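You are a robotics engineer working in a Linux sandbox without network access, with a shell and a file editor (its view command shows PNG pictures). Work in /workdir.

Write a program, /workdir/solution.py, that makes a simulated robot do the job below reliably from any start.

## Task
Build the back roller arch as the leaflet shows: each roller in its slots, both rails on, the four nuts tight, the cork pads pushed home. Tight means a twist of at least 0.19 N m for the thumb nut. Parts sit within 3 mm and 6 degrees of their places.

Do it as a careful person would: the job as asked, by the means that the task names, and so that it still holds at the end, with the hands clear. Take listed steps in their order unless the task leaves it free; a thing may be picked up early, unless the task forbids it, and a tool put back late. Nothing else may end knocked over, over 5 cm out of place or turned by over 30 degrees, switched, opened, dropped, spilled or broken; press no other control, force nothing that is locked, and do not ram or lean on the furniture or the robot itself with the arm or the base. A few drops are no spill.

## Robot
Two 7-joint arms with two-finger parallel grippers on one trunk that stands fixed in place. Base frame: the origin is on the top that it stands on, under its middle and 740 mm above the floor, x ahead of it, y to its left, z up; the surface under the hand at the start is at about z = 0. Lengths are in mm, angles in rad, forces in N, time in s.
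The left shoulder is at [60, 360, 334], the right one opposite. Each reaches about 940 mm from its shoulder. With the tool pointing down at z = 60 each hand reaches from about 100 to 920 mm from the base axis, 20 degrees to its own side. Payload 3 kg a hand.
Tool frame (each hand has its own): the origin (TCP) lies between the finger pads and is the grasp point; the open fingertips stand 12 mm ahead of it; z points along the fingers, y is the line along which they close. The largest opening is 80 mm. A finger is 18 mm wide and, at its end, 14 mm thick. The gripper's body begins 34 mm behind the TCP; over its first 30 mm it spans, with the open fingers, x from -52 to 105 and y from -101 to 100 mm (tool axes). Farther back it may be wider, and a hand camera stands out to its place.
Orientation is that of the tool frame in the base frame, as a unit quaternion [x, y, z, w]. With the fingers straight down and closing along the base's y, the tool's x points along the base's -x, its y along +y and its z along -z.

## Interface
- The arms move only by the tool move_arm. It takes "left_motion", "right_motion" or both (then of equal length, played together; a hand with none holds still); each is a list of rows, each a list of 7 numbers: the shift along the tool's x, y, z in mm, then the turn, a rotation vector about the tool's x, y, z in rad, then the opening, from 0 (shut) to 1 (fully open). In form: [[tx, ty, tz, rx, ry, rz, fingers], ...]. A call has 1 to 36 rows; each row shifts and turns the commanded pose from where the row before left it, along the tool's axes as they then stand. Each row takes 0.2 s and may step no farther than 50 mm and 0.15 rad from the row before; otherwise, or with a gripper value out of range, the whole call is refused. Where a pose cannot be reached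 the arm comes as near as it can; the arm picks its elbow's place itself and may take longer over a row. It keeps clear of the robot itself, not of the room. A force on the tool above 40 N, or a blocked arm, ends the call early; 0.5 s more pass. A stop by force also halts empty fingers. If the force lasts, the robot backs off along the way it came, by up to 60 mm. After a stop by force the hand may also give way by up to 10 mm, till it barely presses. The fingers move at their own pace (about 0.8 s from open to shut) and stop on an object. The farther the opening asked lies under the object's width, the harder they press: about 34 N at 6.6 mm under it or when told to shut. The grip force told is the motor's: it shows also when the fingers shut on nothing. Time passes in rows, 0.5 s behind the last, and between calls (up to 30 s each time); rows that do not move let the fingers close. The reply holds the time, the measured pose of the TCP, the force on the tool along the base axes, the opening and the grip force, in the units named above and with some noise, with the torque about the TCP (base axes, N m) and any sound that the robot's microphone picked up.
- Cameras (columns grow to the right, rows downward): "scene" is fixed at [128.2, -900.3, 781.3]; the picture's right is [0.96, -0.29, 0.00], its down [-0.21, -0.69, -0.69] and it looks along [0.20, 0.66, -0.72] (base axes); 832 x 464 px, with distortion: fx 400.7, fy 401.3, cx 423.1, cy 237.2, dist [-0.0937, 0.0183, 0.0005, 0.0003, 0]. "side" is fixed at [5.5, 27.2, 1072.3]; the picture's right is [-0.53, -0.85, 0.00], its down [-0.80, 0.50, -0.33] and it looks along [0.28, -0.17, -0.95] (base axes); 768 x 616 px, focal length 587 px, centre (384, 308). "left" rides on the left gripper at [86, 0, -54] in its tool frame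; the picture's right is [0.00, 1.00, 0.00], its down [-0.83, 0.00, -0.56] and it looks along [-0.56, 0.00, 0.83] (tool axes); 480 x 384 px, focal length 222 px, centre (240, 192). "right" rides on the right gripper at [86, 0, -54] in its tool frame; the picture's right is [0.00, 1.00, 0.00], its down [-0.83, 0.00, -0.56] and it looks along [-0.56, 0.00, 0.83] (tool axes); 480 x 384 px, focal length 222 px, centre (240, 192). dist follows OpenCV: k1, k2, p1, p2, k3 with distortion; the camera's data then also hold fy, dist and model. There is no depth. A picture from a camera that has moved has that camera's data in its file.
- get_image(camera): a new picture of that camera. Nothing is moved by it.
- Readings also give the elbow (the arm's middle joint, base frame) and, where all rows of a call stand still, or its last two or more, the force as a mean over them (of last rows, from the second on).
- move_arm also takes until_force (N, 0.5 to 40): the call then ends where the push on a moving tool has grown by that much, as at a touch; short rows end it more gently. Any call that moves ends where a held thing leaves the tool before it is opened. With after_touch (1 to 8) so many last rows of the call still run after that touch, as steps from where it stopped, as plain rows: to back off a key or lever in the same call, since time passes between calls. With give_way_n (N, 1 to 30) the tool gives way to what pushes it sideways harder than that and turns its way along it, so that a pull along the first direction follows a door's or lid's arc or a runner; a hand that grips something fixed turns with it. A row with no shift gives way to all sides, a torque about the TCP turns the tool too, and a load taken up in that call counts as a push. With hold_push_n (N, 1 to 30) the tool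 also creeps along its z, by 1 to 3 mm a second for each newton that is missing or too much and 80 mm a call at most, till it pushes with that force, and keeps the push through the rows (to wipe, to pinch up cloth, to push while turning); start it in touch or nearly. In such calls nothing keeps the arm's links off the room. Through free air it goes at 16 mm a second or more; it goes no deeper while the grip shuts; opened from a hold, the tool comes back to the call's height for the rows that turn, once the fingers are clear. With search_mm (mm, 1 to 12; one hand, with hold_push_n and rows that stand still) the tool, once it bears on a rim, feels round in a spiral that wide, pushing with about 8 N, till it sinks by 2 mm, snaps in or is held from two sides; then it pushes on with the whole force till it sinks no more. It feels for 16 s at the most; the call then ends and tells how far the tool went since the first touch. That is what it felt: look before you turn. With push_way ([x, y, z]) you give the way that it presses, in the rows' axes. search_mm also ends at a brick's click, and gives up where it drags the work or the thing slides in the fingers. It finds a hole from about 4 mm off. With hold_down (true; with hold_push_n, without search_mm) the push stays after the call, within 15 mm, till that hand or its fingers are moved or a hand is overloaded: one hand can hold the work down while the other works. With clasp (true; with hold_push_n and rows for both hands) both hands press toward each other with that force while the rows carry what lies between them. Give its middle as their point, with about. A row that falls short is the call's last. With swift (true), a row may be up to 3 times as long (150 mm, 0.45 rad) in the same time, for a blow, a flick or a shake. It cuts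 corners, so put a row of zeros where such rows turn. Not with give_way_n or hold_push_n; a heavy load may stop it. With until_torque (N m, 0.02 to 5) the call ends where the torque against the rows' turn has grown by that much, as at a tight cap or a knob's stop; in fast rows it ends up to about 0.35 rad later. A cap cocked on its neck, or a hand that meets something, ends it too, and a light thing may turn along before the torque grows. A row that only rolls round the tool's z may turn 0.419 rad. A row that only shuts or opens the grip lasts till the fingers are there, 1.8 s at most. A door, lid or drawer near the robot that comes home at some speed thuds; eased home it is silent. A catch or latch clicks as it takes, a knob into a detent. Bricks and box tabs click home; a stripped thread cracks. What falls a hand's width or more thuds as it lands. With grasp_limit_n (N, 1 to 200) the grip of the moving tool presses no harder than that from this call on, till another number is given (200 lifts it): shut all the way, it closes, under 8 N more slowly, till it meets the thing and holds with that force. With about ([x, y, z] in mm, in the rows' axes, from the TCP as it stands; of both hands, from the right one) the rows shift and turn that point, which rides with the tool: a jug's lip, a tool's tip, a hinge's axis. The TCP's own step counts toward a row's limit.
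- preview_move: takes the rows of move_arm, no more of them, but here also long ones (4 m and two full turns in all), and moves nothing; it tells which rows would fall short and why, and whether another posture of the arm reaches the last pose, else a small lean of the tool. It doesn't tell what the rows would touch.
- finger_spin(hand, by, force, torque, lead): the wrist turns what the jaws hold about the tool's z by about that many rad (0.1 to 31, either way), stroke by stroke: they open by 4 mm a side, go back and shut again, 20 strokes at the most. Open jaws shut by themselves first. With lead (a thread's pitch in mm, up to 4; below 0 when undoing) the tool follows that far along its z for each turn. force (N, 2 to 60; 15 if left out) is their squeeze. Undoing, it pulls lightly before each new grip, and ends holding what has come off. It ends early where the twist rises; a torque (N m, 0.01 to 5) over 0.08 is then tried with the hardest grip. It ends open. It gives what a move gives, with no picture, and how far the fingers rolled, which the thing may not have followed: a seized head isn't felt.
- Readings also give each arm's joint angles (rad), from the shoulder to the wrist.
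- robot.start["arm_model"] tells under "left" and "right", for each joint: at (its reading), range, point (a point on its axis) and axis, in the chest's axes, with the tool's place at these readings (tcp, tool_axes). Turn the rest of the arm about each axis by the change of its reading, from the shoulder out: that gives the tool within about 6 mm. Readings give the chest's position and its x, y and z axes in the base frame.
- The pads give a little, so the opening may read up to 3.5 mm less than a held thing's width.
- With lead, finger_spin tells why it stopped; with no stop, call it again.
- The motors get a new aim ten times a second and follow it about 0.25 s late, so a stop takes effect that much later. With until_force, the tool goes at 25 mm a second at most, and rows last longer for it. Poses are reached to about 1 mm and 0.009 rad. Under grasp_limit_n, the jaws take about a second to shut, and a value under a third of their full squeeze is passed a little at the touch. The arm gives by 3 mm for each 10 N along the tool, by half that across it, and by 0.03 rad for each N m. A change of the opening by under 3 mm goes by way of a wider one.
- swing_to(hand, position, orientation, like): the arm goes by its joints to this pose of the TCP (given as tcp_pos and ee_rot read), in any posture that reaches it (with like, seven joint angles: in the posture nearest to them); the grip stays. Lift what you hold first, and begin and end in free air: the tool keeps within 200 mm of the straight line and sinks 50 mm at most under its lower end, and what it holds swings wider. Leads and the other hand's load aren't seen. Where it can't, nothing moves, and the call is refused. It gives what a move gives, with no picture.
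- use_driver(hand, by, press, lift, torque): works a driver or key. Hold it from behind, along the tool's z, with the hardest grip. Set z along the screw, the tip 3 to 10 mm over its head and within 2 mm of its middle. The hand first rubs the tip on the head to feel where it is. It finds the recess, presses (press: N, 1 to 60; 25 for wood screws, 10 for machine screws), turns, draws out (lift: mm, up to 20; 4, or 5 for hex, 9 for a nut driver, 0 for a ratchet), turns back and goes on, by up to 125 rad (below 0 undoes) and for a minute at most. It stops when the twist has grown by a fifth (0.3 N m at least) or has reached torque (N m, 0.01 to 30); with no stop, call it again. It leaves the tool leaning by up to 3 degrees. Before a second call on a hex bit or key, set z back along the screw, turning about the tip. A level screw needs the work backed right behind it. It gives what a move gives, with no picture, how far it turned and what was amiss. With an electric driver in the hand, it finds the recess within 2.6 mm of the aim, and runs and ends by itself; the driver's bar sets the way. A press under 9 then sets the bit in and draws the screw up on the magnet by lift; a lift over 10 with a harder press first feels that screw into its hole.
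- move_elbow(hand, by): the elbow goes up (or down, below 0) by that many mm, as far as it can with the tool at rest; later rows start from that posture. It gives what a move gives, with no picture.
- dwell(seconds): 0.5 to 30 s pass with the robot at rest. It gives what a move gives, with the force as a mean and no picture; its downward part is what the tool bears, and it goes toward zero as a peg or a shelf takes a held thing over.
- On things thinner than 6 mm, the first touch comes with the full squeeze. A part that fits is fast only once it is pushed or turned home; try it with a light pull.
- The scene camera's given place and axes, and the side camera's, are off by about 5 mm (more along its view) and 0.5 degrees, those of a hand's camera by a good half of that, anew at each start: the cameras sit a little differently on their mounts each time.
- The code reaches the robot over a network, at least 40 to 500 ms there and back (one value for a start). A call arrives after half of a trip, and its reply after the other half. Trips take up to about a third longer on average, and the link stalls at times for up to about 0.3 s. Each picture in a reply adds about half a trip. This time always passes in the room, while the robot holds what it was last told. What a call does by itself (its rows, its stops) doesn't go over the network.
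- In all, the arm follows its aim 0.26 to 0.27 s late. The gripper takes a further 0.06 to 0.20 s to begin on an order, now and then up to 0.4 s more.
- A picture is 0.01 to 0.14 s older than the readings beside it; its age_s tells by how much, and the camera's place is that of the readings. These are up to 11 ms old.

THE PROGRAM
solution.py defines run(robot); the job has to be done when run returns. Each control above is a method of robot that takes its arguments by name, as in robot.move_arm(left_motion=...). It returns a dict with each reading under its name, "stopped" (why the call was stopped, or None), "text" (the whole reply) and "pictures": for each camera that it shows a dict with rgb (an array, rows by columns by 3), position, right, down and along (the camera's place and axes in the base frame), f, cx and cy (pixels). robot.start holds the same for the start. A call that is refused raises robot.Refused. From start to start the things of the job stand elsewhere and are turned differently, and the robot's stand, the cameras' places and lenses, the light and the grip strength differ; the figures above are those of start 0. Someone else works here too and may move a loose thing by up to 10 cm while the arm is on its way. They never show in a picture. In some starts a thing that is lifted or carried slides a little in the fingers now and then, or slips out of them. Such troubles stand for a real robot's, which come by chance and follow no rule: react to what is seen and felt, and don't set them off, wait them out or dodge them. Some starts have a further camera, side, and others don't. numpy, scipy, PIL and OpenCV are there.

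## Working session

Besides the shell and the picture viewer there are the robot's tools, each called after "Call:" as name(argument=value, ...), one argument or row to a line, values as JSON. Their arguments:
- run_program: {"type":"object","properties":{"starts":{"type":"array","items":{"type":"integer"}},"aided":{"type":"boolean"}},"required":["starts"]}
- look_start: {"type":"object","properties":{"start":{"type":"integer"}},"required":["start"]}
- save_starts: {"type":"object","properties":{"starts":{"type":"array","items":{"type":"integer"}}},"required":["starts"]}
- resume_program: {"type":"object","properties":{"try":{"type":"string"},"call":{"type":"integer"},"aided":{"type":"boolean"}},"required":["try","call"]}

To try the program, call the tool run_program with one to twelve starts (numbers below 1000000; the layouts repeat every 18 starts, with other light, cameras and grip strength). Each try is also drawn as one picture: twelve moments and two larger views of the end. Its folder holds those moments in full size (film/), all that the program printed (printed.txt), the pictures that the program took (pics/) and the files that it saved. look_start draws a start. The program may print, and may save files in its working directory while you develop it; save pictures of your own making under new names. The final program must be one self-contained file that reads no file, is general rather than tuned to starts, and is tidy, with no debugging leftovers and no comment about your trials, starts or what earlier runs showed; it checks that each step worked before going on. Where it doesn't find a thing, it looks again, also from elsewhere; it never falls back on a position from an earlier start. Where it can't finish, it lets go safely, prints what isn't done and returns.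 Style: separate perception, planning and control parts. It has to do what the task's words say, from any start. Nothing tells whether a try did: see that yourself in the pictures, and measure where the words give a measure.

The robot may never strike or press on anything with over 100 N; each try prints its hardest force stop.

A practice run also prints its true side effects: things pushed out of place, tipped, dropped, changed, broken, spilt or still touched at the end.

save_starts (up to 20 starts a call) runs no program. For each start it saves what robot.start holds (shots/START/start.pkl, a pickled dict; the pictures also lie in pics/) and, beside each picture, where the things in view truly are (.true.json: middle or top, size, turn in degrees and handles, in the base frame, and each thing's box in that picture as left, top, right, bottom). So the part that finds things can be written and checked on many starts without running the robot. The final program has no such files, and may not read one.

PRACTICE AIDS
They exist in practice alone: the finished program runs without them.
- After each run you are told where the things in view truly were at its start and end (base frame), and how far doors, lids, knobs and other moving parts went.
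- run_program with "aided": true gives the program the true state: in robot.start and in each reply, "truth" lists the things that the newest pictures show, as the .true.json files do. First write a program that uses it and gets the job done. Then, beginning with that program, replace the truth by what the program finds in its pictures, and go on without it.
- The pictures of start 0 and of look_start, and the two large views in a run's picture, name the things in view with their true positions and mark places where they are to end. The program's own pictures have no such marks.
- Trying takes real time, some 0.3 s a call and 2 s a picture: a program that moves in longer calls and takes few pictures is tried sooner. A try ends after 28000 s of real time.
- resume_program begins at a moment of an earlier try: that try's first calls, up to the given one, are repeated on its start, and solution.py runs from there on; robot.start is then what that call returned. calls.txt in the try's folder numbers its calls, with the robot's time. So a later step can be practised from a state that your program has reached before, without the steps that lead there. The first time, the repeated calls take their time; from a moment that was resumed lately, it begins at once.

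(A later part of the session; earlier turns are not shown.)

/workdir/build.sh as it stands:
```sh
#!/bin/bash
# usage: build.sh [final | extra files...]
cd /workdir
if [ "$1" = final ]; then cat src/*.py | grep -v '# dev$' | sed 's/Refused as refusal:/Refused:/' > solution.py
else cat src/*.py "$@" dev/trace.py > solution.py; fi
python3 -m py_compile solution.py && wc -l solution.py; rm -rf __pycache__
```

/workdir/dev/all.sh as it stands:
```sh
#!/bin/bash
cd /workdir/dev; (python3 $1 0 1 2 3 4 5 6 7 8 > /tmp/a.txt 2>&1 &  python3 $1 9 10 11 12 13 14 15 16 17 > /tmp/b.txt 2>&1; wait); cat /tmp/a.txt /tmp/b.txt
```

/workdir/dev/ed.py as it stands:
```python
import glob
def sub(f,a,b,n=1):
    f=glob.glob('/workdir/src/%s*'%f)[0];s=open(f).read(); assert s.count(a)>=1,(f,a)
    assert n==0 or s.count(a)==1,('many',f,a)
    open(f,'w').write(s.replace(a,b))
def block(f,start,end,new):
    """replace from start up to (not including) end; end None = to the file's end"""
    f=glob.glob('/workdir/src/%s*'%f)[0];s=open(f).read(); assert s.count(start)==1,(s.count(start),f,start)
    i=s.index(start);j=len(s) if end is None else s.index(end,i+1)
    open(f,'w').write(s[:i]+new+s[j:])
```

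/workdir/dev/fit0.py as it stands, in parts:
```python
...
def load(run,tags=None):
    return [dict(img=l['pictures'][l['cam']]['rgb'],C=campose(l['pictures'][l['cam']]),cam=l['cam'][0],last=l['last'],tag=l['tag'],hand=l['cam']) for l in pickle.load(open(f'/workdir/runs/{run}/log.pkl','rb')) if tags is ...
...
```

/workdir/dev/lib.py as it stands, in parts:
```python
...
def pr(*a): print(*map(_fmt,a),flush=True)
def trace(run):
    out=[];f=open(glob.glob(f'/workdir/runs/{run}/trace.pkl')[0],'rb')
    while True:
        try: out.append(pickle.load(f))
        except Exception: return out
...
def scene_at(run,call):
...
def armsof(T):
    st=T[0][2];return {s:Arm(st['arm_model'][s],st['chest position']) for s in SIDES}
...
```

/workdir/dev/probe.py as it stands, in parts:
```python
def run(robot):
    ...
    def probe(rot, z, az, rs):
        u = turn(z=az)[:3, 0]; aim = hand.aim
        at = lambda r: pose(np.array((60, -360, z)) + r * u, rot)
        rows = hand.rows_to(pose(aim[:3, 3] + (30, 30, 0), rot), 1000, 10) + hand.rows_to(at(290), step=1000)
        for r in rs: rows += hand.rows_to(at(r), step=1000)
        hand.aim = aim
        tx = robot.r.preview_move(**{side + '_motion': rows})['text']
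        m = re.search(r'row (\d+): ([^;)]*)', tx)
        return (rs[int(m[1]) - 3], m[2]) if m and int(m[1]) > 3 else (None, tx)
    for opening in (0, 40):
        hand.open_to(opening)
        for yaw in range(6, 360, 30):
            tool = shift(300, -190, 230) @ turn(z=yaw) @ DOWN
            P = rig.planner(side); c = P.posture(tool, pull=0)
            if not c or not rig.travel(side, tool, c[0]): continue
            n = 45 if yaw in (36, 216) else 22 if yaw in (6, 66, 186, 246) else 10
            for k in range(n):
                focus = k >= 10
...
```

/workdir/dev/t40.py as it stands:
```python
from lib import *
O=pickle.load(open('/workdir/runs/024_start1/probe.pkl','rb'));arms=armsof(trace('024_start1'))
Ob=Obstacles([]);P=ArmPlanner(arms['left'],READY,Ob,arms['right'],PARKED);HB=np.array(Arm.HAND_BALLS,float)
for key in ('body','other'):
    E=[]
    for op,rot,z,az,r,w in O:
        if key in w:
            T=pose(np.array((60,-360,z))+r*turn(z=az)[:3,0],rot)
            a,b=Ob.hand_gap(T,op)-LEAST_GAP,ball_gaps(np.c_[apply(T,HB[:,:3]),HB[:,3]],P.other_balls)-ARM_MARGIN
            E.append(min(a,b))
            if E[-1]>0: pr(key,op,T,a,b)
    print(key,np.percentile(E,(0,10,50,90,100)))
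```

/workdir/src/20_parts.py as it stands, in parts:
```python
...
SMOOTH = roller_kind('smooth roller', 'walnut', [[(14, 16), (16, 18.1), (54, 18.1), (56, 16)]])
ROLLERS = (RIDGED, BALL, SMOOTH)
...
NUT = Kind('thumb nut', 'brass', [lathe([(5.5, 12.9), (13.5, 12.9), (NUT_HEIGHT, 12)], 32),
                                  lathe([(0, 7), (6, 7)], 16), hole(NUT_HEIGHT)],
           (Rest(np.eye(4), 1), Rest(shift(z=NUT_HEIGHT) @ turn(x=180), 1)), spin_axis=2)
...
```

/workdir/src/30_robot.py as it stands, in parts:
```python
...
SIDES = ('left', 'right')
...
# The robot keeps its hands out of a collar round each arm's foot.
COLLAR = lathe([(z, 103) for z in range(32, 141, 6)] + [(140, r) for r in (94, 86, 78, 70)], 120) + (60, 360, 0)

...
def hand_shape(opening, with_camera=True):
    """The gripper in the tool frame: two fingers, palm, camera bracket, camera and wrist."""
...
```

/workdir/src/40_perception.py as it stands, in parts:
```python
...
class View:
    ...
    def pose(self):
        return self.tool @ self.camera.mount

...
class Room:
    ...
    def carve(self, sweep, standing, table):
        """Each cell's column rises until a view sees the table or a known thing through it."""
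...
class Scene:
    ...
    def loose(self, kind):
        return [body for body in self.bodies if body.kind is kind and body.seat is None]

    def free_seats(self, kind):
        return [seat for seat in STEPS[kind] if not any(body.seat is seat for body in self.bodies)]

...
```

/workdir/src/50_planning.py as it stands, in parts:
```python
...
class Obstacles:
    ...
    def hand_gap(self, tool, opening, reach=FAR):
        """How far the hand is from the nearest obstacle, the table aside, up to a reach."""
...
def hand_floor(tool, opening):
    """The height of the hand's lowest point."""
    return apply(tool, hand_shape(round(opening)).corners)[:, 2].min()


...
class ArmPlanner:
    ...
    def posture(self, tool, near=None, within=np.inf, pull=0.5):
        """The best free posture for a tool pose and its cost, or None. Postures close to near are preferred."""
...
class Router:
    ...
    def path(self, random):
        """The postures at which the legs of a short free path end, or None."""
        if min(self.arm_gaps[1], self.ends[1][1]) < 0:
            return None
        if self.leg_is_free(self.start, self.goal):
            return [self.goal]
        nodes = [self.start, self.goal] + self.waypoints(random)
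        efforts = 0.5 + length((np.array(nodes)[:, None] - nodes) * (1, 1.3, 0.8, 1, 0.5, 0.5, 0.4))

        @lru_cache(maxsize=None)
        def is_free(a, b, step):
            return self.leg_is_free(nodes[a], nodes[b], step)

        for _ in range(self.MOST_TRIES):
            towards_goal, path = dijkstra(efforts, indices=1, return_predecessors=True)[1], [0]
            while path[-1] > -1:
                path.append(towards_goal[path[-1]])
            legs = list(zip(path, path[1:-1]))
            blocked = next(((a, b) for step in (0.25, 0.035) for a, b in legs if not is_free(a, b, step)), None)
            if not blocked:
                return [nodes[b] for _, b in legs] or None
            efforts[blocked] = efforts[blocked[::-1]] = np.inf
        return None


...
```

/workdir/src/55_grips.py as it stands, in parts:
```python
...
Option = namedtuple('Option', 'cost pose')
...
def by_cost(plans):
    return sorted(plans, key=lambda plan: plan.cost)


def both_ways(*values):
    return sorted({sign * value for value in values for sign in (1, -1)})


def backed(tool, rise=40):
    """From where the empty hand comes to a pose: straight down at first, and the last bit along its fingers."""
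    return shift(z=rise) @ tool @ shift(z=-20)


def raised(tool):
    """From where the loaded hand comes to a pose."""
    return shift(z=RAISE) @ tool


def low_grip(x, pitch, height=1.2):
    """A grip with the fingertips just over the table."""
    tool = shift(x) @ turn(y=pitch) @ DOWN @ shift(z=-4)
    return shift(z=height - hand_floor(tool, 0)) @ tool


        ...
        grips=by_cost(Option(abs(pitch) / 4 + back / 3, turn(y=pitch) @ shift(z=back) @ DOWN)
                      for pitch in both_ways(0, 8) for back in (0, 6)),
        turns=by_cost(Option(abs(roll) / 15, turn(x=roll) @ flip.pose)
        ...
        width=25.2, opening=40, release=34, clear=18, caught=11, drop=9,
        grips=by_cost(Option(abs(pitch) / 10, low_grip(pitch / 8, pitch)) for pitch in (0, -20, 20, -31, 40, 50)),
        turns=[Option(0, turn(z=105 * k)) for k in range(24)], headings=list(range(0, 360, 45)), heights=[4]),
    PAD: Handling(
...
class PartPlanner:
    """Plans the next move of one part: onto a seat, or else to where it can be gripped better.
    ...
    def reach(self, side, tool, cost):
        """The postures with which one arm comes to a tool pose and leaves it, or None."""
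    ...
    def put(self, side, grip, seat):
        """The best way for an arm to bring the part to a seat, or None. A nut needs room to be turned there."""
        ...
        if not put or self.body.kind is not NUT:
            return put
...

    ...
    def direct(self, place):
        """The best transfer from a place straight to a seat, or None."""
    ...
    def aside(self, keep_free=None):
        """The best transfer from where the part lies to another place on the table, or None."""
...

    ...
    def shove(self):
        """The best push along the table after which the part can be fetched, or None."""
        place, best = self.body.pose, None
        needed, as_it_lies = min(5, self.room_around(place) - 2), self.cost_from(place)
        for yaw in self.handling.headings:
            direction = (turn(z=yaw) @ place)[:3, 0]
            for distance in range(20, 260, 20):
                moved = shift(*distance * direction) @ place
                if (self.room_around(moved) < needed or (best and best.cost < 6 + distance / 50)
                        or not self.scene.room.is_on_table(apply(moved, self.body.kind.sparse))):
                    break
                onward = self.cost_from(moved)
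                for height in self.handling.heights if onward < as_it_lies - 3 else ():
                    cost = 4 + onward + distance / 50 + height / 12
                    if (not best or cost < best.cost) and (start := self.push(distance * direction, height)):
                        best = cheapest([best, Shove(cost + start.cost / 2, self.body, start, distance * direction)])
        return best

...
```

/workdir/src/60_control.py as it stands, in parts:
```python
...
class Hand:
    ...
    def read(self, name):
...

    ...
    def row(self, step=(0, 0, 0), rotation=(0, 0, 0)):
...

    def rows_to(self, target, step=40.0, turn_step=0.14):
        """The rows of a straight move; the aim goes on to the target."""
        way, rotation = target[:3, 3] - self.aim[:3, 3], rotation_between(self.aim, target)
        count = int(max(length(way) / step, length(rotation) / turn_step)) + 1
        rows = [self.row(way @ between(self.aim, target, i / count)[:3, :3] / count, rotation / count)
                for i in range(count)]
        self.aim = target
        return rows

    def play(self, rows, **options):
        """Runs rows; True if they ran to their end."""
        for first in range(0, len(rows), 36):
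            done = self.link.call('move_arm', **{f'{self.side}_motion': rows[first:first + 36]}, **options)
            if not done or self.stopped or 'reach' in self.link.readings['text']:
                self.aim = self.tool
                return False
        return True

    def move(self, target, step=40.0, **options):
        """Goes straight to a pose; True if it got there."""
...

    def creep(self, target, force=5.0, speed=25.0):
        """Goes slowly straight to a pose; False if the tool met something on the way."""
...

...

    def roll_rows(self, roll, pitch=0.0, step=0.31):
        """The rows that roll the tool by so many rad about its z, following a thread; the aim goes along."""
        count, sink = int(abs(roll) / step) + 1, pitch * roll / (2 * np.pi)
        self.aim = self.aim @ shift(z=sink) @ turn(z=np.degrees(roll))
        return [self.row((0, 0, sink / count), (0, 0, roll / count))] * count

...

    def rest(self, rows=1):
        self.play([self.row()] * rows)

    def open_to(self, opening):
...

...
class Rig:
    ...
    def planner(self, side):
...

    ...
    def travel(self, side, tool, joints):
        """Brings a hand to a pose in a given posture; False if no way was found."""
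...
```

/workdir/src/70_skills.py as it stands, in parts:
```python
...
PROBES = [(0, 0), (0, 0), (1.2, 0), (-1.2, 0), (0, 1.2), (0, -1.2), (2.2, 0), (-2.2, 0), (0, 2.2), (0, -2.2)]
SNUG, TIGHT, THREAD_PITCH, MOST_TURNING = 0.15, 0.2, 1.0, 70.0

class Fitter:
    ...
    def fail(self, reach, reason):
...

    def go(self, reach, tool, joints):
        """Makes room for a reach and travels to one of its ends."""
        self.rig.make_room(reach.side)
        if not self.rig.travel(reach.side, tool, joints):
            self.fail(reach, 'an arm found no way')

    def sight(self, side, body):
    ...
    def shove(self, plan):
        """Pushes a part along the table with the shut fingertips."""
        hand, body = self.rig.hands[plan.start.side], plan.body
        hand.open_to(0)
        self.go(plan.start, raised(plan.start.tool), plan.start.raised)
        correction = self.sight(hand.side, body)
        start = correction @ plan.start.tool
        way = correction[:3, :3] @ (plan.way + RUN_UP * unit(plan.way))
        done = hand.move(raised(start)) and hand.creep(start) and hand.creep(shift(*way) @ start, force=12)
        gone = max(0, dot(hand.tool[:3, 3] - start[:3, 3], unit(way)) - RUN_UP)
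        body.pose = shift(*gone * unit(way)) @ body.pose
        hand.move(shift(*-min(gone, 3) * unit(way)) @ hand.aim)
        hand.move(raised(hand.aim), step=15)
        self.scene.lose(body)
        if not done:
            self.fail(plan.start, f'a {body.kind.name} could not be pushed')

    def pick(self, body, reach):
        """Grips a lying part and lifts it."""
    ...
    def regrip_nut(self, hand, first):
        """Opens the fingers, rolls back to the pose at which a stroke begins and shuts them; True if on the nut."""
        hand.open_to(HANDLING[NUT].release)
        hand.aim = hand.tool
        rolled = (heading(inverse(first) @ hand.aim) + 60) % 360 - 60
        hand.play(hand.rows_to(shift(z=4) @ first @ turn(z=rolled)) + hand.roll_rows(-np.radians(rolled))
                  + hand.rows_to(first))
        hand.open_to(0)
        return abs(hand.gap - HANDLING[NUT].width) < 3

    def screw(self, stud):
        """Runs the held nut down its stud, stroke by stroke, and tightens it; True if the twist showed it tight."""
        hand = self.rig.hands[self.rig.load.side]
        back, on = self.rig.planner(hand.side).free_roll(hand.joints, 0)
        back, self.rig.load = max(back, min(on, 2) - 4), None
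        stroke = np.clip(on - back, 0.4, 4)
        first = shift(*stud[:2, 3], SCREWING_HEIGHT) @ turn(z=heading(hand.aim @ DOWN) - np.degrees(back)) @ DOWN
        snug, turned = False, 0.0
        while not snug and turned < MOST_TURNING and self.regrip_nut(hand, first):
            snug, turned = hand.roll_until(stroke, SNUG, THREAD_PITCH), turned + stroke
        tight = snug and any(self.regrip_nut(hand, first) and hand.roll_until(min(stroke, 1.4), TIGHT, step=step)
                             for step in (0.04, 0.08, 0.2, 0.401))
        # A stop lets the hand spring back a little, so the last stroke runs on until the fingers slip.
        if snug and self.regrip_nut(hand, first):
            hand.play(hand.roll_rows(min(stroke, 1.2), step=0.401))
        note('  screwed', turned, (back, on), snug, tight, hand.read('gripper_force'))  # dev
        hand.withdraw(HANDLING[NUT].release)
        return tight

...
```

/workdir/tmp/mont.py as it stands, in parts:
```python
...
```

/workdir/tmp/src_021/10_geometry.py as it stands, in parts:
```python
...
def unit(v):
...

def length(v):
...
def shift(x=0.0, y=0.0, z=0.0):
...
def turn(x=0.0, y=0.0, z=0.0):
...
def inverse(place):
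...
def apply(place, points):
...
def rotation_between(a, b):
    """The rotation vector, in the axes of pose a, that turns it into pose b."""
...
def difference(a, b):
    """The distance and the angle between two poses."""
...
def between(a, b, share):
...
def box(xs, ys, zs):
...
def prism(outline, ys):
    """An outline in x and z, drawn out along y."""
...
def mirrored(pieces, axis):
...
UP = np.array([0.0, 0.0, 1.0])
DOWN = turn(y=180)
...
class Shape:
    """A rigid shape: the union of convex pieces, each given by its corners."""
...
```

```bash
cd /workdir && grep -h pressed runs/022_start80/log.txt; grep -h screwed runs/022_start*/log.txt | cut -d' ' -f2- | head -24; sed -n '/ #433 /,/ #441 /p' runs/022_start80/moves.txt | cut -c1-120; cd dev; python3 - <<'E'
from lib import *
T=trace('022_start80')
for i in (433,435,437,439): print([ (t['centre'],t['yaw']) for t in T[i][2].get('truth',[]) if 'frame' in t['name']], list(T[i][2].get('pictures',{})))
E
```

```text
1424 #764   pressed -0.24 [ 0.7 -0.2  0.7]
1480 #795   pressed -0.23 [-0.6  0.7  1.4]
#398   screwed 40.00 [-2 2.20] True True 20.8
#472   screwed 40.00 [-2.00 2.00] True True 21.0
#556   screwed 40.00 [-1.80 3.00] True True 20.8
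#416   screwed 44.00 [-2.00 2.00] True True 38.9
#494   screwed 40.00 [-2 2.60] True True 39.2
#577   screwed 40.00 [-2.20 1.80] True True 39.1
#669   screwed 40.00 [-4.00 0.00] True True 39.2
#424   screwed 48.00 [-2.00 2.80] True True 43.2
#458   screwed 40.00 [-1.80 3.20] True True 32.5
#530   screwed 40.00 [-2 2.20] True True 33.3
#602   screwed 40.00 [-2 2.20] True True 32.7
#912   screwed 37.80 [-0.60 0.00] True True 33.4
#433   screwed 40.00 [-2.00 2.00] True True 27.8
#536   screwed 40.00 [-2 2.60] True True 28.2
#608   screwed 40.00 [-4.00 0.00] True True 27.5
#695   screwed 40.00 [-1.80 3.00] True True 27.6
#485   screwed 60.00 [-2 2.20] True True 23.4
#559   screwed 40.00 [-2 2.60] True True 22.2
#631   screwed 40.00 [-4.00 0.00] True True 22.7
#730   screwed 40.00 [-1.80 3.00] True True 23.0
#490   screwed 38.40 [-0.80 0.80] True True 38.8
#561   screwed 40.00 [-1.20 3.80] True True 39.1
#664   screwed 40.00 [-4.00 0.00] True True 38.4
#754   screwed 40.00 [-3.40 0.60] True True 39.3
762 #433 move_ r 13 <412.1 -6.7 56.2|-38.2 0.2 0.3> F [0.5, 4.8, -0.3] M [-0.04, 0.04, 0.08] gap 24.8 6.3s
764 #434 move_ r 1 <412.2 -6.6 56.1|-38.4 0.2 0.2> F [0.3, -0.2, 0.4] M [-0.03, -0.01, 0.0] gap 34.0 1.1s
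767 #435 move_ r 15 <410.5 -13.1 59.5|-168.3 -0.1 -0.0> F [0.4, 0.3, -0.5] M [0.0, 0.03, 0.0] gap 34.0 2.9s
769 #436 move_ r 1 <410.3 -11.9 59.6|-168.3 0.0 -0.1> F [-0.7, 4.1, -0.1] M [0.07, -0.03, 0.03] gap 25.0 1.1s
772 #437 move_ r 13 <410.2 -16.4 58.9|-37.4 -0.0 -0.4> F [-2.3, -7.5, 1.1] M [0.02, 0.01, 0.03] gap 25.1 5.5s
774 #438 move_ r 1 <410.2 -16.4 58.9|-37.4 -0.0 -0.4> F [0.5, -0.5, 0.6] M [0.03, 0.0, -0.01] gap 33.7 1.4s
777 #439 move_ r 15 <412.2 -8.4 58.3|-169.1 0.1 -0.1> F [0.4, -0.2, 0.3] M [0.02, 0.01, -0.02] gap 33.7 2.5s
778 #440 move_ r 1 <413.1 -10.7 58.1|-169.0 0.1 0.2> F [1.2, -6.2, 0.2] M [-0.03, -0.01, 0.01] gap 25.3 1.1s
782 #441 move_ r 13 <410.8 -7.6 56.6|-38.3 -0.1 0.1> F [1.4, 3.6, -0.5] M [0.06, 0.03, 0.0] gap 25.3 4.6s
[([353.0, -177.0, 37.0], -89.0)] []
[([352.0, -177.0, 37.0], -89.0)] []
[([346.0, -181.0, 37.0], -88.0)] []
[([347.0, -181.0, 37.0], -88.0)] []
```

```bash
cd /workdir/dev && grep -m2 "move_arm" ../runs/022_start80/calls.txt | cut -c1-250; cat > t42.py <<'E'
from lib import *
TT=[trace(r) for r in ('022_start80','022_start74','022_start83','021_start57')]
for dt,dr in ((9,9),(2,3),(1,3),(1,2),(0,3),(1,4)):
  E=[];A=[]
  for T in TT:
    cmd={};n0={}
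    for i,(n,k,r) in enumerate(T):
        if not isinstance(r,dict) or n not in('move_arm','swing_to'): continue
        h=k.get('hand') or ('left' if 'left_motion' in k else 'right')
        tool=pose(r[h+'_tcp_pos'],Rotation.from_quat(r[h+'_ee_rot']).as_matrix())
        if n=='swing_to' or r['stopped'] or h not in cmd or 'reach' in r['text']: cmd[h]=tool;n0[h]=0;continue
        rows=np.array(k[h+'_motion'])
        for w in rows: cmd[h]=cmd[h]@pose(w[:3].round(dt),Rotation.from_rotvec(w[3:6].round(dr)).as_matrix())
        n0[h]+=len(rows)
        if n0[h]>100: E.append((tool-cmd[h])[:3,3]);A.append(np.degrees(rotation_between(cmd[h],tool)))
  pr(dt,dr,np.sqrt(np.mean(np.square(E),0)),np.sqrt(np.mean(np.square(A),0)))
E
python3 t42.py
```

```text
1 1.6 s move_arm
2 2.8 s move_arm
9 9 [0.78 1.27 4.15] [0.2  0.22 0.31]
2 3 [0.79 1.26 4.2 ] [0.22 0.25 1.3 ]
1 3 [0.81 1.24 0.68] [0.22 0.25 1.3 ]
1 2 [1.17 2.69 1.04] [0.37 0.55 1.44]
0 3 [1.2  1.84 2.48] [0.22 0.25 1.3 ]
1 4 [0.79 1.25 0.69] [0.2  0.23 0.32]
```

```bash
cd /workdir/dev && python3 - <<'E'
from ed import *
block('60',"    def rows_to(self","    def play(",'''    def row_to(self, target):
        """One row to a pose. The robot rounds shifts to 0.1 mm, so the aim follows the rounded row."""
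        step, rotation = apply(inverse(self.aim), target[:3, 3]).round(1), rotation_between(self.aim, target)
        self.aim = pose(apply(self.aim, step), target[:3, :3])
        return self.row(step, rotation.round(6))

    def rows_to(self, target, step=40.0, turn_step=8.0):
        """The rows of a straight move."""
        start, count = self.aim, int(max(np.divide(difference(self.aim, target), (step, turn_step)))) + 1
        return [self.row_to(between(start, target, (i + 1) / count)) for i in range(count)]

''')
block('60',"    def roll_rows(self","    def rest(",'''    def roll_rows(self, roll, step=0.31):
        """The rows that roll the tool by so many rad about its z."""
        count = int(abs(roll) / step) + 1
        return [self.row_to(self.aim @ turn(z=np.degrees(roll / count))) for _ in range(count)]

    def roll_until(self, roll, torque, step):
        """Rolls the tool about its z; True if it was stopped because the twist grew by so many N m."""
        return (not self.play(self.roll_rows(roll, step), until_torque=torque)
                and 'torque' in str(self.link.readings['stopped']))

''')
sub('70',"        hand.aim = hand.tool\n","")
sub('70',"hand.roll_until(stroke, SNUG, THREAD_PITCH)","hand.roll_until(stroke, SNUG, step=0.26)")
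sub('70',"SNUG, TIGHT, THREAD_PITCH, MOST_TURNING = 0.15, 0.2, 1.0, 70.0","SNUG, TIGHT, MOST_TURNING = 0.15, 0.2, 80.0")
sub('70',"        if not done:\n            self.fail(plan.start","        if not done and gone < 20:\n            self.fail(plan.start")
sub('70',"hand.creep(shift(*way) @ start, force=12)","hand.creep(shift(*way) @ start, force=16)")
sub('70',"""        if not self.rig.travel(reach.side, tool, joints):
            self.fail(reach, 'an arm found no way')
""","""        try:
            arrived = self.rig.travel(reach.side, tool, joints)
        except Bump:
            self.failures[reach.side] += 2 * [reach.tool]
            raise
        if not arrived:
            self.fail(reach, 'an arm found no way')
""")
E
cat > t35.py <<'E'
from lib import *
F={s:[] for s in SIDES}
def show(p):
    if p is None: print('NONE')
    elif isinstance(p,Shove): pr('shove',p.body,p.start.side,p.start.tool,p.way,p.cost)
    else: pr(p.body,p.put.side,p.pick.tool,p.pick.raised,p.pick.cost,'aside' if p.seat is None else 'seat',p.put.tool,p.cost)
for run,call,kind in (('022_start72',197,SMOOTH),('022_start72',217,SMOOTH),('022_start73',615,NUT),('022_start76',450,NUT)):
    S=scene_at(run,call);arms=armsof(trace(run))
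    for b in S.loose(kind):
        P=PartPlanner(S,arms,F,b,S.free_seats(kind));print(run);t0=time.time()
        d=P.direct(b.pose);show(d)
        if not d or d.cost>5: show(P.aside());show(P.shove());print(round(time.time()-t0))
E
python3 t35.py
```

```text
022_start72
smooth roller<229.0 -223.7 18.0|84.0 0.0 -0.0> right <227.3 -224.4 23.7|-93.8 7.7 16.1> [ 0.35 -0.06  0.21  2.99 -2.67  0.1  -1.4 ] 16.88 seat <352.3 -292.2 44.1|4.9 7.3 24.2> 26.60
smooth roller<229.0 -223.7 18.0|84.0 0.0 -0.0> right <227.3 -224.4 23.7|-93.8 7.7 16.1> [ 0.35 -0.06  0.21  2.99 -2.67  0.1  -1.4 ] 16.88 aside <480.8 120.0 26.9|0.0 8.0 0.0> 30.01
shove smooth roller<229.0 -223.7 18.0|84.0 0.0 -0.0> left <233.2 -124.7 23.2|174.0 30.0 0.0> [ -2.1  -19.89  -0.  ] 15.02
2
022_start72
NONE
NONE
NONE
2
022_start73
NONE
NONE
NONE
9
022_start76
thumb nut<421.1 -343.0 -0.0|-6.2 0.0 -0.0> right <421.1 -343.0 13.5|53.8 0.0 -0.0> [ 0.04  0.14  0.01  2.83 -0.01  0.17 -0.89] 0.62 seat <435.5 63.3 59.4|84.5 0.0 0.0> 1.99
022_start76
NONE
thumb nut<147.2 -266.6 0.0|-1.8 -0.0 0.0> left <150.3 -261.6 16.4|-121.8 -31.0 0.0> [ 0.69  0.77  0.67  2.15 -0.07  0.03 -0.92] 1.54 aside <335.9 150.0 19.4|180.0 -31.0 0.0> 11.71
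NONE
6
022_start76
NONE
thumb nut<667.3 -412.9 0.0|0.2 0.0 0.0> right <663.5 -412.9 15.8|0.2 -20.0 0.0> [-0.17  0.56  0.08  2.22 -0.01  0.02 -0.11] 0.08 aside <596.1 -420.0 18.8|0.0 -20.0 0.0> 8.62
NONE
5
```

```bash
cd /workdir/dev && cat > t43.py <<'E'
from lib import *
F={s:[] for s in SIDES}
S=scene_at('022_start73',615);arms=armsof(trace('024_start1'));b=S.loose(NUT)[0];P=PartPlanner(S,arms,F,b,S.free_seats(NUT))
for pitch,yaws in ((-31,(201,216,231)),(-35,(216,)),(50,(21,36,51)),(54,(36,))):
  for x in (4,6,8):
    o=[]
    for yaw in yaws:
        tool=pose(b.pose[:3,3])@turn(z=yaw)@low_grip(x*np.sign(pitch),pitch);r=P.reach('left',tool,0)
        o.append((P.obstacles.hand_gap(tool,40),hand_floor(tool,40),tool[2,3],r and r.cost))
    pr(pitch,x,o)
for call in (197,217):
  S=scene_at('022_start72',call);b=S.loose(SMOOTH)[0];P=PartPlanner(S,arms,F,b,S.free_seats(SMOOTH));R=[]
  for roll in range(-28,29,4):
    for pitch in (-8,-4,0,4,8):
      for back in (0,6,9):
        for f in (0,180):
          tool=b.pose@turn(x=roll)@turn(y=pitch)@shift(z=back)@DOWN@turn(z=f);g=P.obstacles.hand_gap(tool,28)
          if g>0 and hand_floor(tool,28)>1: R.append((g,roll,pitch,back,f,[(r:=P.reach(s,tool,0)) and r.cost for s in SIDES]))
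  print(call)
  for r in sorted(R,key=lambda r:-r[0])[:12]: pr(r)
E
python3 t43.py
```

```text
-31 4 [[-0.52 1.20 16.38 0.47] [-9.03 1.20 16.38 0.46] [-0.26 1.20 16.38 0.45]]
-31 6 [[-19.36 1.20 16.38 0.47] [-9.46 1.20 16.38 0.46] [-0.15 1.20 16.38 0.45]]
-31 8 [[-20.04 1.20 16.38 0.47] [-9.85 1.20 16.38 0.46] [-1.12 1.20 16.38 0.45]]
-35 4 [[-9.46 1.20 16.44 0.50]]
-35 6 [[-9.82 1.20 16.44 0.50]]
-35 8 [[-10.48 1.20 16.44 0.50]]
50 4 [[-1.53 1.20 16.00 None] [-5.88 1.20 16.00 None] [-14.54 1.20 16.00 None]]
50 6 [[-2.82 1.20 16.00 None] [-7.15 1.20 16.00 None] [-15.60 1.20 16.00 None]]
50 8 [[-4.10 1.20 16.00 None] [-8.42 1.20 16.00 None] [-16.65 1.20 16.00 None]]
54 4 [[-11.79 1.20 17.99 None]]
54 6 [[-12.95 1.20 17.99 None]]
54 8 [[-14.25 1.20 17.99 None]]
197
[4.36 -16 -8 9 0 [None 11.44]]
[4.36 -16 -8 9 180 [None 11.40]]
[2.88 -16 -4 9 0 [0.75 None]]
[2.88 -16 -4 9 180 [0.63 None]]
[1.86 -16 -8 6 0 [None 11.47]]
[1.86 -16 -8 6 180 [None 11.42]]
[1.37 -16 0 9 180 [0.65 None]]
[1.37 -16 0 9 0 [0.77 None]]
[1.20 -12 -8 9 0 [0.70 None]]
[1.20 -12 -8 9 180 [0.56 12.90]]
[0.68 -16 -4 6 0 [0.75 None]]
[0.68 -16 -4 6 180 [0.63 None]]
217
```

```bash
cd /workdir/dev && sed -i 's/(z, 103) for z/(z, 101.5) for z/' ../src/30_robot.py && cat > t43.py <<'E'
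from lib import *
F={s:[] for s in SIDES}
S=scene_at('022_start73',615);arms=armsof(trace('024_start1'));b=S.loose(NUT)[0];P=PartPlanner(S,arms,F,b,S.free_seats(NUT))
for pitch,yaws in ((-28,range(220,280,5)),(-31,range(220,280,5)),(-34,range(220,280,5)),(-36,range(220,280,5)),(46,range(0,120,10)),(50,range(0,120,10)),(54,range(0,120,10))):
  for x in (4,6,8):
    print(pitch,x,yaws[0],np.array([P.obstacles.hand_gap(pose(b.pose[:3,3])@turn(z=yaw)@low_grip(x*np.sign(pitch),pitch),40) for yaw in yaws]).round(1))
E
python3 t43.py
```

```text
-28 4 220 [-4.2 -0.4 -1.4 -2.2 -1.9 -2.5 -2.  -2.  -0.3 -3.3 -6.4 -7.9]
-28 6 220 [-5.5 -1.   0.4 -0.8 -2.3 -3.2 -2.9 -1.2 -6.9 -1.5 -4.6 -7.5]
-28 8 220 [-6.4 -2.5  1.  -1.7 -3.2 -4.  -3.  -1.7 -4.9 -0.6 -2.9 -5.8]
-31 4 220 [-5.4 -1.3  1.  -1.5 -3.3 -3.8 -3.1 -1.7 -6.3 -2.5 -5.4 -7.8]
-31 6 220 [-6.  -1.3  0.4 -2.  -3.8 -4.7 -3.8 -2.3 -4.4 -0.7 -3.7 -6.5]
-31 8 220 [-7.7 -2.6 -0.5 -3.4 -4.6 -4.9 -4.7 -2.4 -2.4 -0.3 -1.9 -4.9]
-34 4 220 [-6.1 -0.9 -0.2 -3.  -4.7 -5.  -4.8 -3.  -3.8 -1.6 -4.5 -7.3]
-34 6 220 [-6.7 -2.5 -1.3 -4.1 -5.6 -6.  -5.3 -3.1 -1.9 -0.5 -2.8 -5.6]
-34 8 220 [-8.3 -3.  -2.3 -5.  -6.2 -6.9 -5.6 -3.7  0.1 -0.1 -1.8 -3.9]
-36 4 220 [-6.5 -2.4 -1.1 -4.2 -5.9 -6.  -5.7 -3.7 -2.1 -1.3 -4.  -6.8]
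-36 6 220 [-7.3 -2.5 -2.2 -5.  -6.6 -7.1 -6.2 -4.  -0.3 -0.3 -2.4 -5.1]
-36 8 220 [-8.  -0.1 -3.4 -6.2 -7.5 -7.7 -6.8 -4.3 -0.6 -5.5 -1.6 -3.6]
46 4 0 [ -8.2  -7.5  -6.2  -4.6  -1.7  -9.4 -13.2 -11.8  -3.3  -2.1  -6.7  -9.8]
46 6 0 [ -6.2  -6.5  -5.2  -2.7  -3.1 -10.5 -14.4 -12.   -3.6  -1.6  -6.1  -9.5]
46 8 0 [ -0.5  -4.5  -3.3  -0.7  -3.8 -11.9 -15.2 -12.9  -4.   -0.1  -5.3 -10. ]
50 4 0 [ -4.9  -1.7  -1.4  -4.3  -7.3 -13.9 -17.2 -14.8  -4.1  -1.6  -6.5  -8.7]
50 6 0 [ -6.2  -3.   -2.7  -5.6  -8.5 -15.  -18.4 -15.5  -4.6  -0.3  -5.1  -9.5]
50 8 0 [ -7.5  -4.6  -4.   -6.9  -9.8 -16.1 -19.  -15.8  -4.7  -2.8  -3.8  -8.6]
54 4 0 [ -7.7  -6.6  -7.5 -10.3 -12.8 -17.3 -20.6 -16.1  -4.7  -1.2  -6.  -10. ]
54 6 0 [ -9.1  -7.8  -8.6 -11.5 -13.9 -18.4 -21.4 -16.3  -4.9  -0.6  -5.3  -9.3]
54 8 0 [-10.8  -8.9  -9.8 -12.7 -15.1 -19.6 -22.5 -16.9  -5.2  -0.3  -4.   -8.7]
```

```bash
cd /workdir && python3 - <<'E'
s=open('dev/probe.py').read()
i=s.index("    for opening in (0, 40):")
s=s[:i]+'''    hand.open_to(0)
    for yaw in range(6, 360, 20):
        tool = shift(300, -190, 230) @ turn(z=yaw) @ DOWN
        P = rig.planner(side); c = P.posture(tool, pull=0)
        if not c or not rig.travel(side, tool, c[0]): continue
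        for k in range(75 if abs((yaw - 45 + 180) % 360 - 180) < 70 else 40):
            az = R.uniform(25, 65); lean = R.uniform(-45, 65) if abs((yaw - 45 + 180) % 360 - 180) < 50 else R.uniform(-15, 55)
            rot = (turn(z=az) @ turn(y=lean) @ turn(x=R.uniform(-20, 20)) @ turn(z=yaw - az) @ DOWN)[:3, :3]
            cs = hand_shape(0).corners @ rot.T
            z = R.uniform(70, 100) - cs[np.argmin(cs @ turn(z=az)[:3, 0]), 2]
            r, why = probe(rot, z, az, list(range(270, 60, -8)))
            if r: r, why = probe(rot, z, az, list(range(r + 12, r - 4, -1)))
            if r: out.append((0, rot, z, az, r, why))
    pickle.dump(out, open('probe.pkl', 'wb'))
'''
s=s.replace("1000, 10)","1000, 400)")
open('dev/probe.py','w').write(s)
E
./build.sh dev/probe.py
```

```text
2341 solution.py
```

Call:
run_program(
  starts=[1],
  aided=true,
)

```text
start 1: the program ran to its end; ended at 562 s after 1920 calls; force stops 0; side effects: none; picture: runs/025_start1/film.png
truly, at the start (base frame, mm): arch frame middle [350.0, -178.0, 37.0], turned -93.0 degrees; smooth roller middle [279.0, 110.0, 24.0], turned -83.0 degrees; ridged roller middle [273.0, 166.0, 24.0], turned -83.0 degrees; ball roller middle [295.0, -422.0, 24.0], turned -90.0 degrees; ridged roller middle [295.0, -477.0, 24.0], turned -90.0 degrees; ball roller middle [590.0, 173.0, 17.0], turned -16.0 degrees; ridged roller middle [295.0, -589.0, 24.0], turned -90.0 degrees; smooth roller middle [290.0, -681.0, 18.0], turned 116.0 degrees; curved rail middle [119.0, -40.0, 26.0], turned 76.0 degrees; cork pad middle [472.0, 126.0, 14.0], turned -116.0 degrees; curved rail middle [478.0, -166.0, 26.0], turned -93.0 degrees; cork pad middle [466.0, 242.0, 14.0], turned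 -87.0 degrees; thumb nut middle [439.0, -544.0, 8.0], turned -71.0 degrees; thumb nut middle [158.0, -288.0, 8.0], turned -61.0 degrees; thumb nut middle [411.0, -437.0, 8.0], turned -47.0 degrees; thumb nut middle [592.0, -462.0, 8.0], turned 164.0 degrees
truly, at the end (base frame, mm): arch frame middle [350.0, -178.0, 37.0], turned -93.0 degrees; smooth roller middle [279.0, 110.0, 24.0], turned -83.0 degrees; ridged roller middle [273.0, 166.0, 24.0], turned -83.0 degrees; ball roller middle [295.0, -422.0, 24.0], turned -90.0 degrees; ridged roller middle [295.0, -477.0, 24.0], turned -90.0 degrees; ball roller middle [590.0, 173.0, 17.0], turned -16.0 degrees; ridged roller middle [295.0, -589.0, 24.0], turned -90.0 degrees; smooth roller middle [290.0, -681.0, 18.0], turned 116.0 degrees; curved rail middle [119.0, -40.0, 26.0], turned 76.0 degrees; cork pad middle [472.0, 126.0, 14.0], turned -116.0 degrees; curved rail middle [478.0, -166.0, 26.0], turned -93.0 degrees; cork pad middle [466.0, 242.0, 14.0], turned -87.0 degrees; thumb nut middle [439.0, -544.0, 8.0], turned -71.0 degrees; thumb nut middle [158.0, -288.0, 8.0], turned -61.0 degrees; thumb nut middle [411.0, -437.0, 8.0], turned -47.0 degrees; thumb nut middle [592.0, -462.0, 8.0], turned 164.0 degrees
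```

```bash
cd /workdir/dev && cat > t44.py <<'E'
from lib import *
O=pickle.load(open('/workdir/runs/024_start1/probe.pkl','rb'))+pickle.load(open('/workdir/runs/025_start1/probe.pkl','rb'))
B=[pose(np.array((0,0,z))+(r+1)*turn(z=az)[:3,0],rot) for op,rot,z,az,r,w in O if 'body' in w];print(len(B))
xs,ys,zs=np.arange(-64,120,2.),np.arange(-112,113,2.),np.arange(-124,-19,2.)
g=np.float32(np.stack(np.meshgrid(xs,ys,zs,indexing='ij'),-1));sh=g.shape[:3];g=g.reshape(-1,3);idx=np.arange(len(g))
for T in B:
    c=apply(T,g[idx]);idx=idx[~((length(c[:,:2])<100.5)&(c[:,2]>36)&(c[:,2]<122))]
K=np.zeros(len(g),bool);K[idx]=True;K=K.reshape(sh);pickle.dump((xs,ys,zs,K),open('/workdir/tmp/carve.pkl','wb'))
ext=lambda v,m:'%4d%4d'%(v[m].min(),v[m].max()) if m.any() else '   .   .'
print('x-extent; y=',*['%8d'%y for y in (-90,-60,-30,-20,-12,0,12,20,30,60,90)])
for z in (-30,-34,-38,-44,-50,-58,-66,-74,-82,-90,-98,-110):
    print('%12d'%z,*[ext(xs,K[:,ys==y,zs==z].ravel()) for y in (-90,-60,-30,-20,-12,0,12,20,30,60,90)])
print('y-extent; x=',*['%8d'%y for y in (-20,-10,0,10,20)])
for z in (-30,-34,-38,-44,-58,-74,-90,-110):
    print('%12d'%z,*[ext(ys,K[xs==x,:,zs==z].ravel()) for x in (-20,-10,0,10,20)])
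E
python3 t44.py
```

```text
1244
x-extent; y=      -90      -60      -30      -20      -12        0       12       20       30       60       90
         -30    .   .  -16  10  -30  20  -34  30  -38  38  -38  50  -38  46  -32  42  -26  34  -14  16    .   .
         -34  -12  12  -18  14  -34  28  -38  38  -42  48  -42  66  -42  60  -36  48  -30  38  -16  22  -12  12
         -38  -16  14  -22  18  -36  34  -42  46  -46  56  -46  78  -46  66  -42  52  -34  42  -20  26  -14  16
         -44  -18  16  -24  22  -40  46  -48  60  -52  76  -52  88  -52  80  -48  64  -40  50  -22  28  -16  18
         -50  -20  18  -26  32  -40  58  -48  74  -54  94  -54  96  -54  92  -50  74  -40  58  -24  32  -18  20
         -58  -20  18  -26  34  -42  64  -48  82  -54 102  -54 104  -54  96  -50  78  -42  62  -26  36  -20  22
         -66  -20  18  -26  32  -42  62  -50  82  -54 104  -52 108  -54 102  -52  80  -44  66  -28  40  -22  22
         -74  -16  18  -26  30  -42  60  -50  78  -52 104  -52 108  -54  98  -52  84  -46  68  -28  42  -24  26
         -82  -16  16  -26  30  -42  56  -50  74  -52  96  -52 104  -54  98  -50  84  -46  70  -30  42  -26  26
         -90  -18  16  -26  28  -44  54  -50  70  -52  90  -52  98  -52  90  -48  82  -44  68  -36  40  -28  26
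         -98  -18  16  -22  28  -42  52  -50  66  -52  82  -50  92  -50  84  -48  78  -44  66  -36  40  -26  26
        -110  -14  10  -22  26  -32  48  -40  60  -50  74  -50  84  -48  76  -48  70  -42  64  -34  40  -26  24
y-extent; x=      -20      -10        0       10       20
         -30  -48  44  -88  84  -88  88  -60  88  -32  54
         -34  -58  52  -92  92  -92  94  -92  94  -42  64
         -38  -66  62  -98  96  -98  98  -96  98  -56  76
         -44  -82  72 -100 100 -102 102 -100 100  -80  86
         -58  -92  98 -100 100 -104 100 -102 102  -86  96
         -74  -76  98 -102 100 -104  98 -100 100  -86  98
         -90  -84  94 -100  96 -104  96 -100  96  -80  94
        -110  -74  90  -96  92 -102  92  -92  92  -74  90
```

```bash
cd /workdir/dev && python3 - <<'E'
from ed import *
block('30',"    palm = np.vstack(","    return Shape(mirrored([finger]",'''    palm = np.vstack([box((-x, x), (-y, y), zs) for x, y, zs in (
        (18, 60, (-34,)), (13, 94, (-34,)), (15, 99, (-38,)), (18, 102, (-44,)), (20, 103, (-60, -120)),
        (32, 40, (-90, -120)))])
    camera = [box((-52.5, 0), (-15, 15), (-43, -85)),
              np.vstack([prism([(0, -36), (50, -36), (84, -58), (84, -100), (0, -100)], (-20, 20)),
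                         prism([(74, -36), (97, -50), (109, -66), (109, -76), (92, -100)], (-12, 12))])]
''')
E
python3 t40.py | grep "^body \["; python3 t43.py | head -12
```

```text
body [-38.66  -6.23  -1.67  -0.11  28.5 ]
-28 4 220 [ 0.  -0.9 -1.1 -1.9 -0.  -1.4 -2.2 -1.1 -0.3 -3.3 -6.4 -7.9]
-28 6 220 [ 0.5  0.9 -0.1 -0.1 -0.9 -2.6 -2.6 -1.6 -3.4 -1.5 -4.6 -7.5]
-28 8 220 [-1.   2.7  1.6  0.8 -1.4 -3.1 -3.5 -1.9 -1.4 -0.6 -2.9 -5.8]
-31 4 220 [ 1.3  1.5  0.6  0.6 -1.6 -3.  -3.5 -2.2 -3.2 -2.5 -5.4 -7.8]
-31 6 220 [-0.3  3.1  2.2  0.7 -2.3 -3.9 -4.1 -2.5 -1.2 -0.7 -3.7 -6.5]
-31 8 220 [-1.5  4.8  3.9 -0.6 -3.  -4.9 -4.5 -2.9  0.3 -0.3 -1.9 -4.9]
-34 4 220 [ 0.6  4.2  3.6 -0.4 -3.1 -5.1 -4.5 -2.9 -0.9 -1.6 -4.5 -7.3]
-34 6 220 [-0.8  5.3  3.2 -1.4 -4.4 -5.6 -5.1 -3.4 -0.2 -0.5 -2.8 -5.6]
-34 8 220 [-2.2  5.   2.  -2.8 -5.1 -6.3 -6.  -4.  -0.4 -0.1 -1.8 -3.9]
-36 4 220 [-0.2  6.3  3.8 -1.2 -4.1 -5.5 -5.1 -3.4 -0.3 -1.8 -4.6 -7.2]
-36 6 220 [-1.7  5.1  2.4 -2.3 -4.8 -6.3 -6.  -4.  -0.4 -0.2 -2.9 -5.7]
-36 8 220 [-2.8  4.2  1.3 -3.1 -5.9 -7.4 -6.5 -4.5 -0.7 -2.3 -1.3 -4. ]
```

```bash
cd /workdir/dev && python3 - <<'E'
from ed import *
block('55',"def backed(tool","def raised",'''def backed(tool, rise=40):
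    """From where the empty hand comes to a pose: straight down at first, and the last bit along its pads."""
    closing = tool[:3, 1]
    return shift(*rise * UP + 20 * unit(UP - closing[2] * closing)) @ tool


''')
sub('55',"low_grip(pitch / 8, pitch)) for pitch in (0, -20, 20, -31, 40, 50))","low_grip(pitch / 6, pitch)) for pitch in (0, -20, 20, -34, 40, 50))")
sub('55',"""turns=[Option(0, turn(z=105 * k)) for k in range(24)], headings""","""turns=by_cost(Option(3 * bool(k % 3), turn(z=35 * k)) for k in range(72)),
        headings""")
sub('55',"for pitch in both_ways(0, 8) for back in (0, 6)","for pitch in both_ways(0, 4, 8) for back in (0, 6)")
sub('55',"cost = 4 + onward + distance / 50 + height / 12","cost = 4 + onward + distance / 50 + height / 12 + 10 * (self.body.kind in ROLLERS)")
E
python3 t35.py
```

```text
022_start72
smooth roller<229.0 -223.7 18.0|84.0 0.0 -0.0> left <227.3 -224.0 23.8|-94.9 3.8 16.0> [ 1.24  0.58  0.09  1.98 -0.58  0.64  0.13] 4.06 seat <351.0 -291.5 44.4|-179.5 3.8 -16.0> 11.07
smooth roller<229.0 -223.7 18.0|84.0 0.0 -0.0> left <227.3 -224.0 23.8|-94.9 3.8 16.0> [ 1.24  0.58  0.09  1.98 -0.58  0.64  0.13] 4.06 aside <599.8 179.6 27.0|-120.0 4.0 0.0> 16.07
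shove smooth roller<229.0 -223.7 18.0|84.0 0.0 -0.0> left <233.2 -124.7 23.2|174.0 30.0 0.0> [ -2.1  -19.89  -0.  ] 25.19
4
022_start72
NONE
NONE
NONE
4
022_start73
NONE
thumb nut<157.7 -287.8 0.0|1.1 0.0 -0.0> left <163.2 -282.1 16.4|-133.9 -34.0 0.0> [ 0.64  0.84  0.74  2.02  0.12  0.21 -1.34] 1.76 aside <598.0 127.6 19.4|-75.0 -34.0 0.0> 13.03
NONE
18
022_start76
thumb nut<421.1 -343.0 -0.0|-6.2 0.0 -0.0> right <421.1 -343.0 13.5|53.8 0.0 -0.0> [ 0.04  0.14  0.01  2.83 -0.01  0.17 -0.89] 0.62 seat <435.5 63.3 59.4|84.5 0.0 0.0> 1.99
022_start76
NONE
thumb nut<147.2 -266.6 0.0|-1.8 -0.0 0.0> left <151.4 -259.9 16.4|-121.8 -34.0 0.0> [ 0.62  0.81  0.73  2.16 -0.09 -0.02 -0.95] 0.55 aside <337.9 150.0 19.4|180.0 -34.0 0.0> 11.07
NONE
13
022_start76
NONE
thumb nut<667.3 -412.9 0.0|0.2 0.0 0.0> right <662.6 -412.9 15.8|0.2 -20.0 0.0> [-0.17  0.56  0.08  2.22 -0.01  0.02 -0.11] 0.08 aside <595.3 -420.0 18.8|0.0 -20.0 0.0> 8.62
NONE
8
```

```bash
cd /workdir/dev && python3 - <<'E'
from ed import *
sub('50',"""(1, 1.3, 0.8, 1, 0.5, 0.5, 0.4))
""","""(1, 1.3, 0.8, 1, 0.5, 0.5, 0.4))
        if len(self.load):
            heights = self.arm.tool(nodes)[:, 2, 3]
            efforts += (heights + heights[:, None]) / 200
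""")
sub('50','''"""The postures at which the legs of a short free path end, or None."""''','''"""The postures at which the legs of a short free path end, or None. A load is carried low."""''')
E
timeout 570 ./all.sh t23.py; cd ..; ./build.sh
```

```text
0 |rid r0 r2 r6 |bal l4 r6 |smo r4 l11 |rai l6 shr100 l9 |thu r1 r2 r2 asr8 [rput m25 n4] l2 |cor r4 l4 45s routes 12s 43 95
1 |rid r0 r2 r6 |bal r3 r6 |smo r4 l4 |rai l9 shr40 l9 |thu r1 r2 r2 asl13 l2 |cor l2 shr60 l3 43s routes 11s 42 93
2 |rid r0 l1 l2 |bal l3 r4 |smo r4 r8 |rai l6 r11 |thu r2 r2 r2 l2 |cor asl12 [lput m14 n2] l3 [lput m14 n2] asl12 [lput m14 n2] r3 36s routes 16s 41 93
3 |rid r1 r2 r11 |bal l3 l10 |smo l4 r9 |rai l6 l9 |thu r1 r2 r2 asr12 l4 |cor l2 l3 41s routes 11s 38 78
4 |rid l1 r2 r3 |bal l3 l4 |smo r4 r5 |rai r6 shr60 r8 |thu r1 r2 r6 asl12 l3 |cor l3 [lput m25 n2] l3 44s routes 13s 37 80
5 |rid r0 l3 r7 |bal l5 shr40 l3 [lpick m25 n2] |smo r4 r6 |rai l6 asr24 asr25 shr220 r6 |thu r1 r1 r2 asr8 l2 |cor l2 asl13 l3 80s routes 13s 50 102
6 |rid r1 l1 r5 |bal l5 [lput m25 n2] r8 |smo l4 r6 |rai shr100 r7 asl16 [lput m40 n5] l7 |thu r1 r2 r2 asr27(51s) r16 |cor r3 r6 114s routes 15s 44 89
7 |rid r0 r2 r10 |bal r4 l4 |smo r4 l4 |rai l6 shr140 l8 |thu r1 r2 r2 [rput m25 n2] l3 |cor l2 r5 53s routes 13s 40 87
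8 |rid r0 r2 r7 |bal l3 l6 |smo l4 r6 |rai l7 asr26 shr200 l6 |thu r1 r2 r2 asr17 l2 |cor r3 r6 84s routes 14s 44 97
9 |rid r0 r1 l7 |bal r5 l7 |smo l4 r6 |rai l6 shr120 l7 [lput m25 n3] |thu r1 r2 r2 asr9 l2 |cor l2 r6 45s routes 12s 44 96
10 |rid r0 r1 r4 |bal r5 shl40 l3 |smo r4 l4 |rai l10 shr80 l7 |thu r1 r2 asr13 r2 asr19(20s) l4 |cor asl10 l2 shr80 l3 67s routes 13s 49 109
11 |rid r1 r2 l2 |bal r4 r4 |smo r4 r4 |rai shr180 r6 shl120 asr27 [rput m14 n4] l6 |thu r2 r2 asr11 l2 asr21 r12 |cor r2 r7 86s routes 16s 47 101
12 |rid r1 r9 shl80 r6 |bal l4 l4 |smo r4 r7 |rai l7 shr120 l7 |thu r1 r1 r2 asr8 l2 |cor l2 l3 43s routes 12s 44 94
13 |rid r0 r1 l2 |bal l3 l5 |smo r4 r9 |rai shr20 l6 shr20 l7 |thu r1 r2 r2 l3 |cor shl40 l3 shl20 [l m25 n2] l3 [lpick m25 n3] 43s routes 11s 42 90
14 |rid r1 r1 r10 |bal l3 l6 |smo r5 l5 [lpick m25 n2] |rai r6 l6 |thu r1 r2 r2 asr7 l2 |cor l2 l3 39s routes 11s 40 78
15 |rid r1 r2 r3 |bal r4 r5 |smo r4 r5 |rai asl16 r6 shr140 l7 |thu r1 r2 r2 r15 |cor l3 shl40 r4 59s routes 14s 41 85
16 |rid r1 l4 r9 |bal l4 l6 |smo r4 r8 |rai r6 l7 |thu r1 r2 r6 asr14 l2 |cor r3 l10 49s routes 11s 42 88
17 |rid r0 r4 r9 |bal l3 l11 |smo l4 r7 |rai l6 shr80 l7 |thu r1 r2 r6 asr7 l2 |cor l2 l3 48s routes 12s 41 86
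2318 solution.py
```

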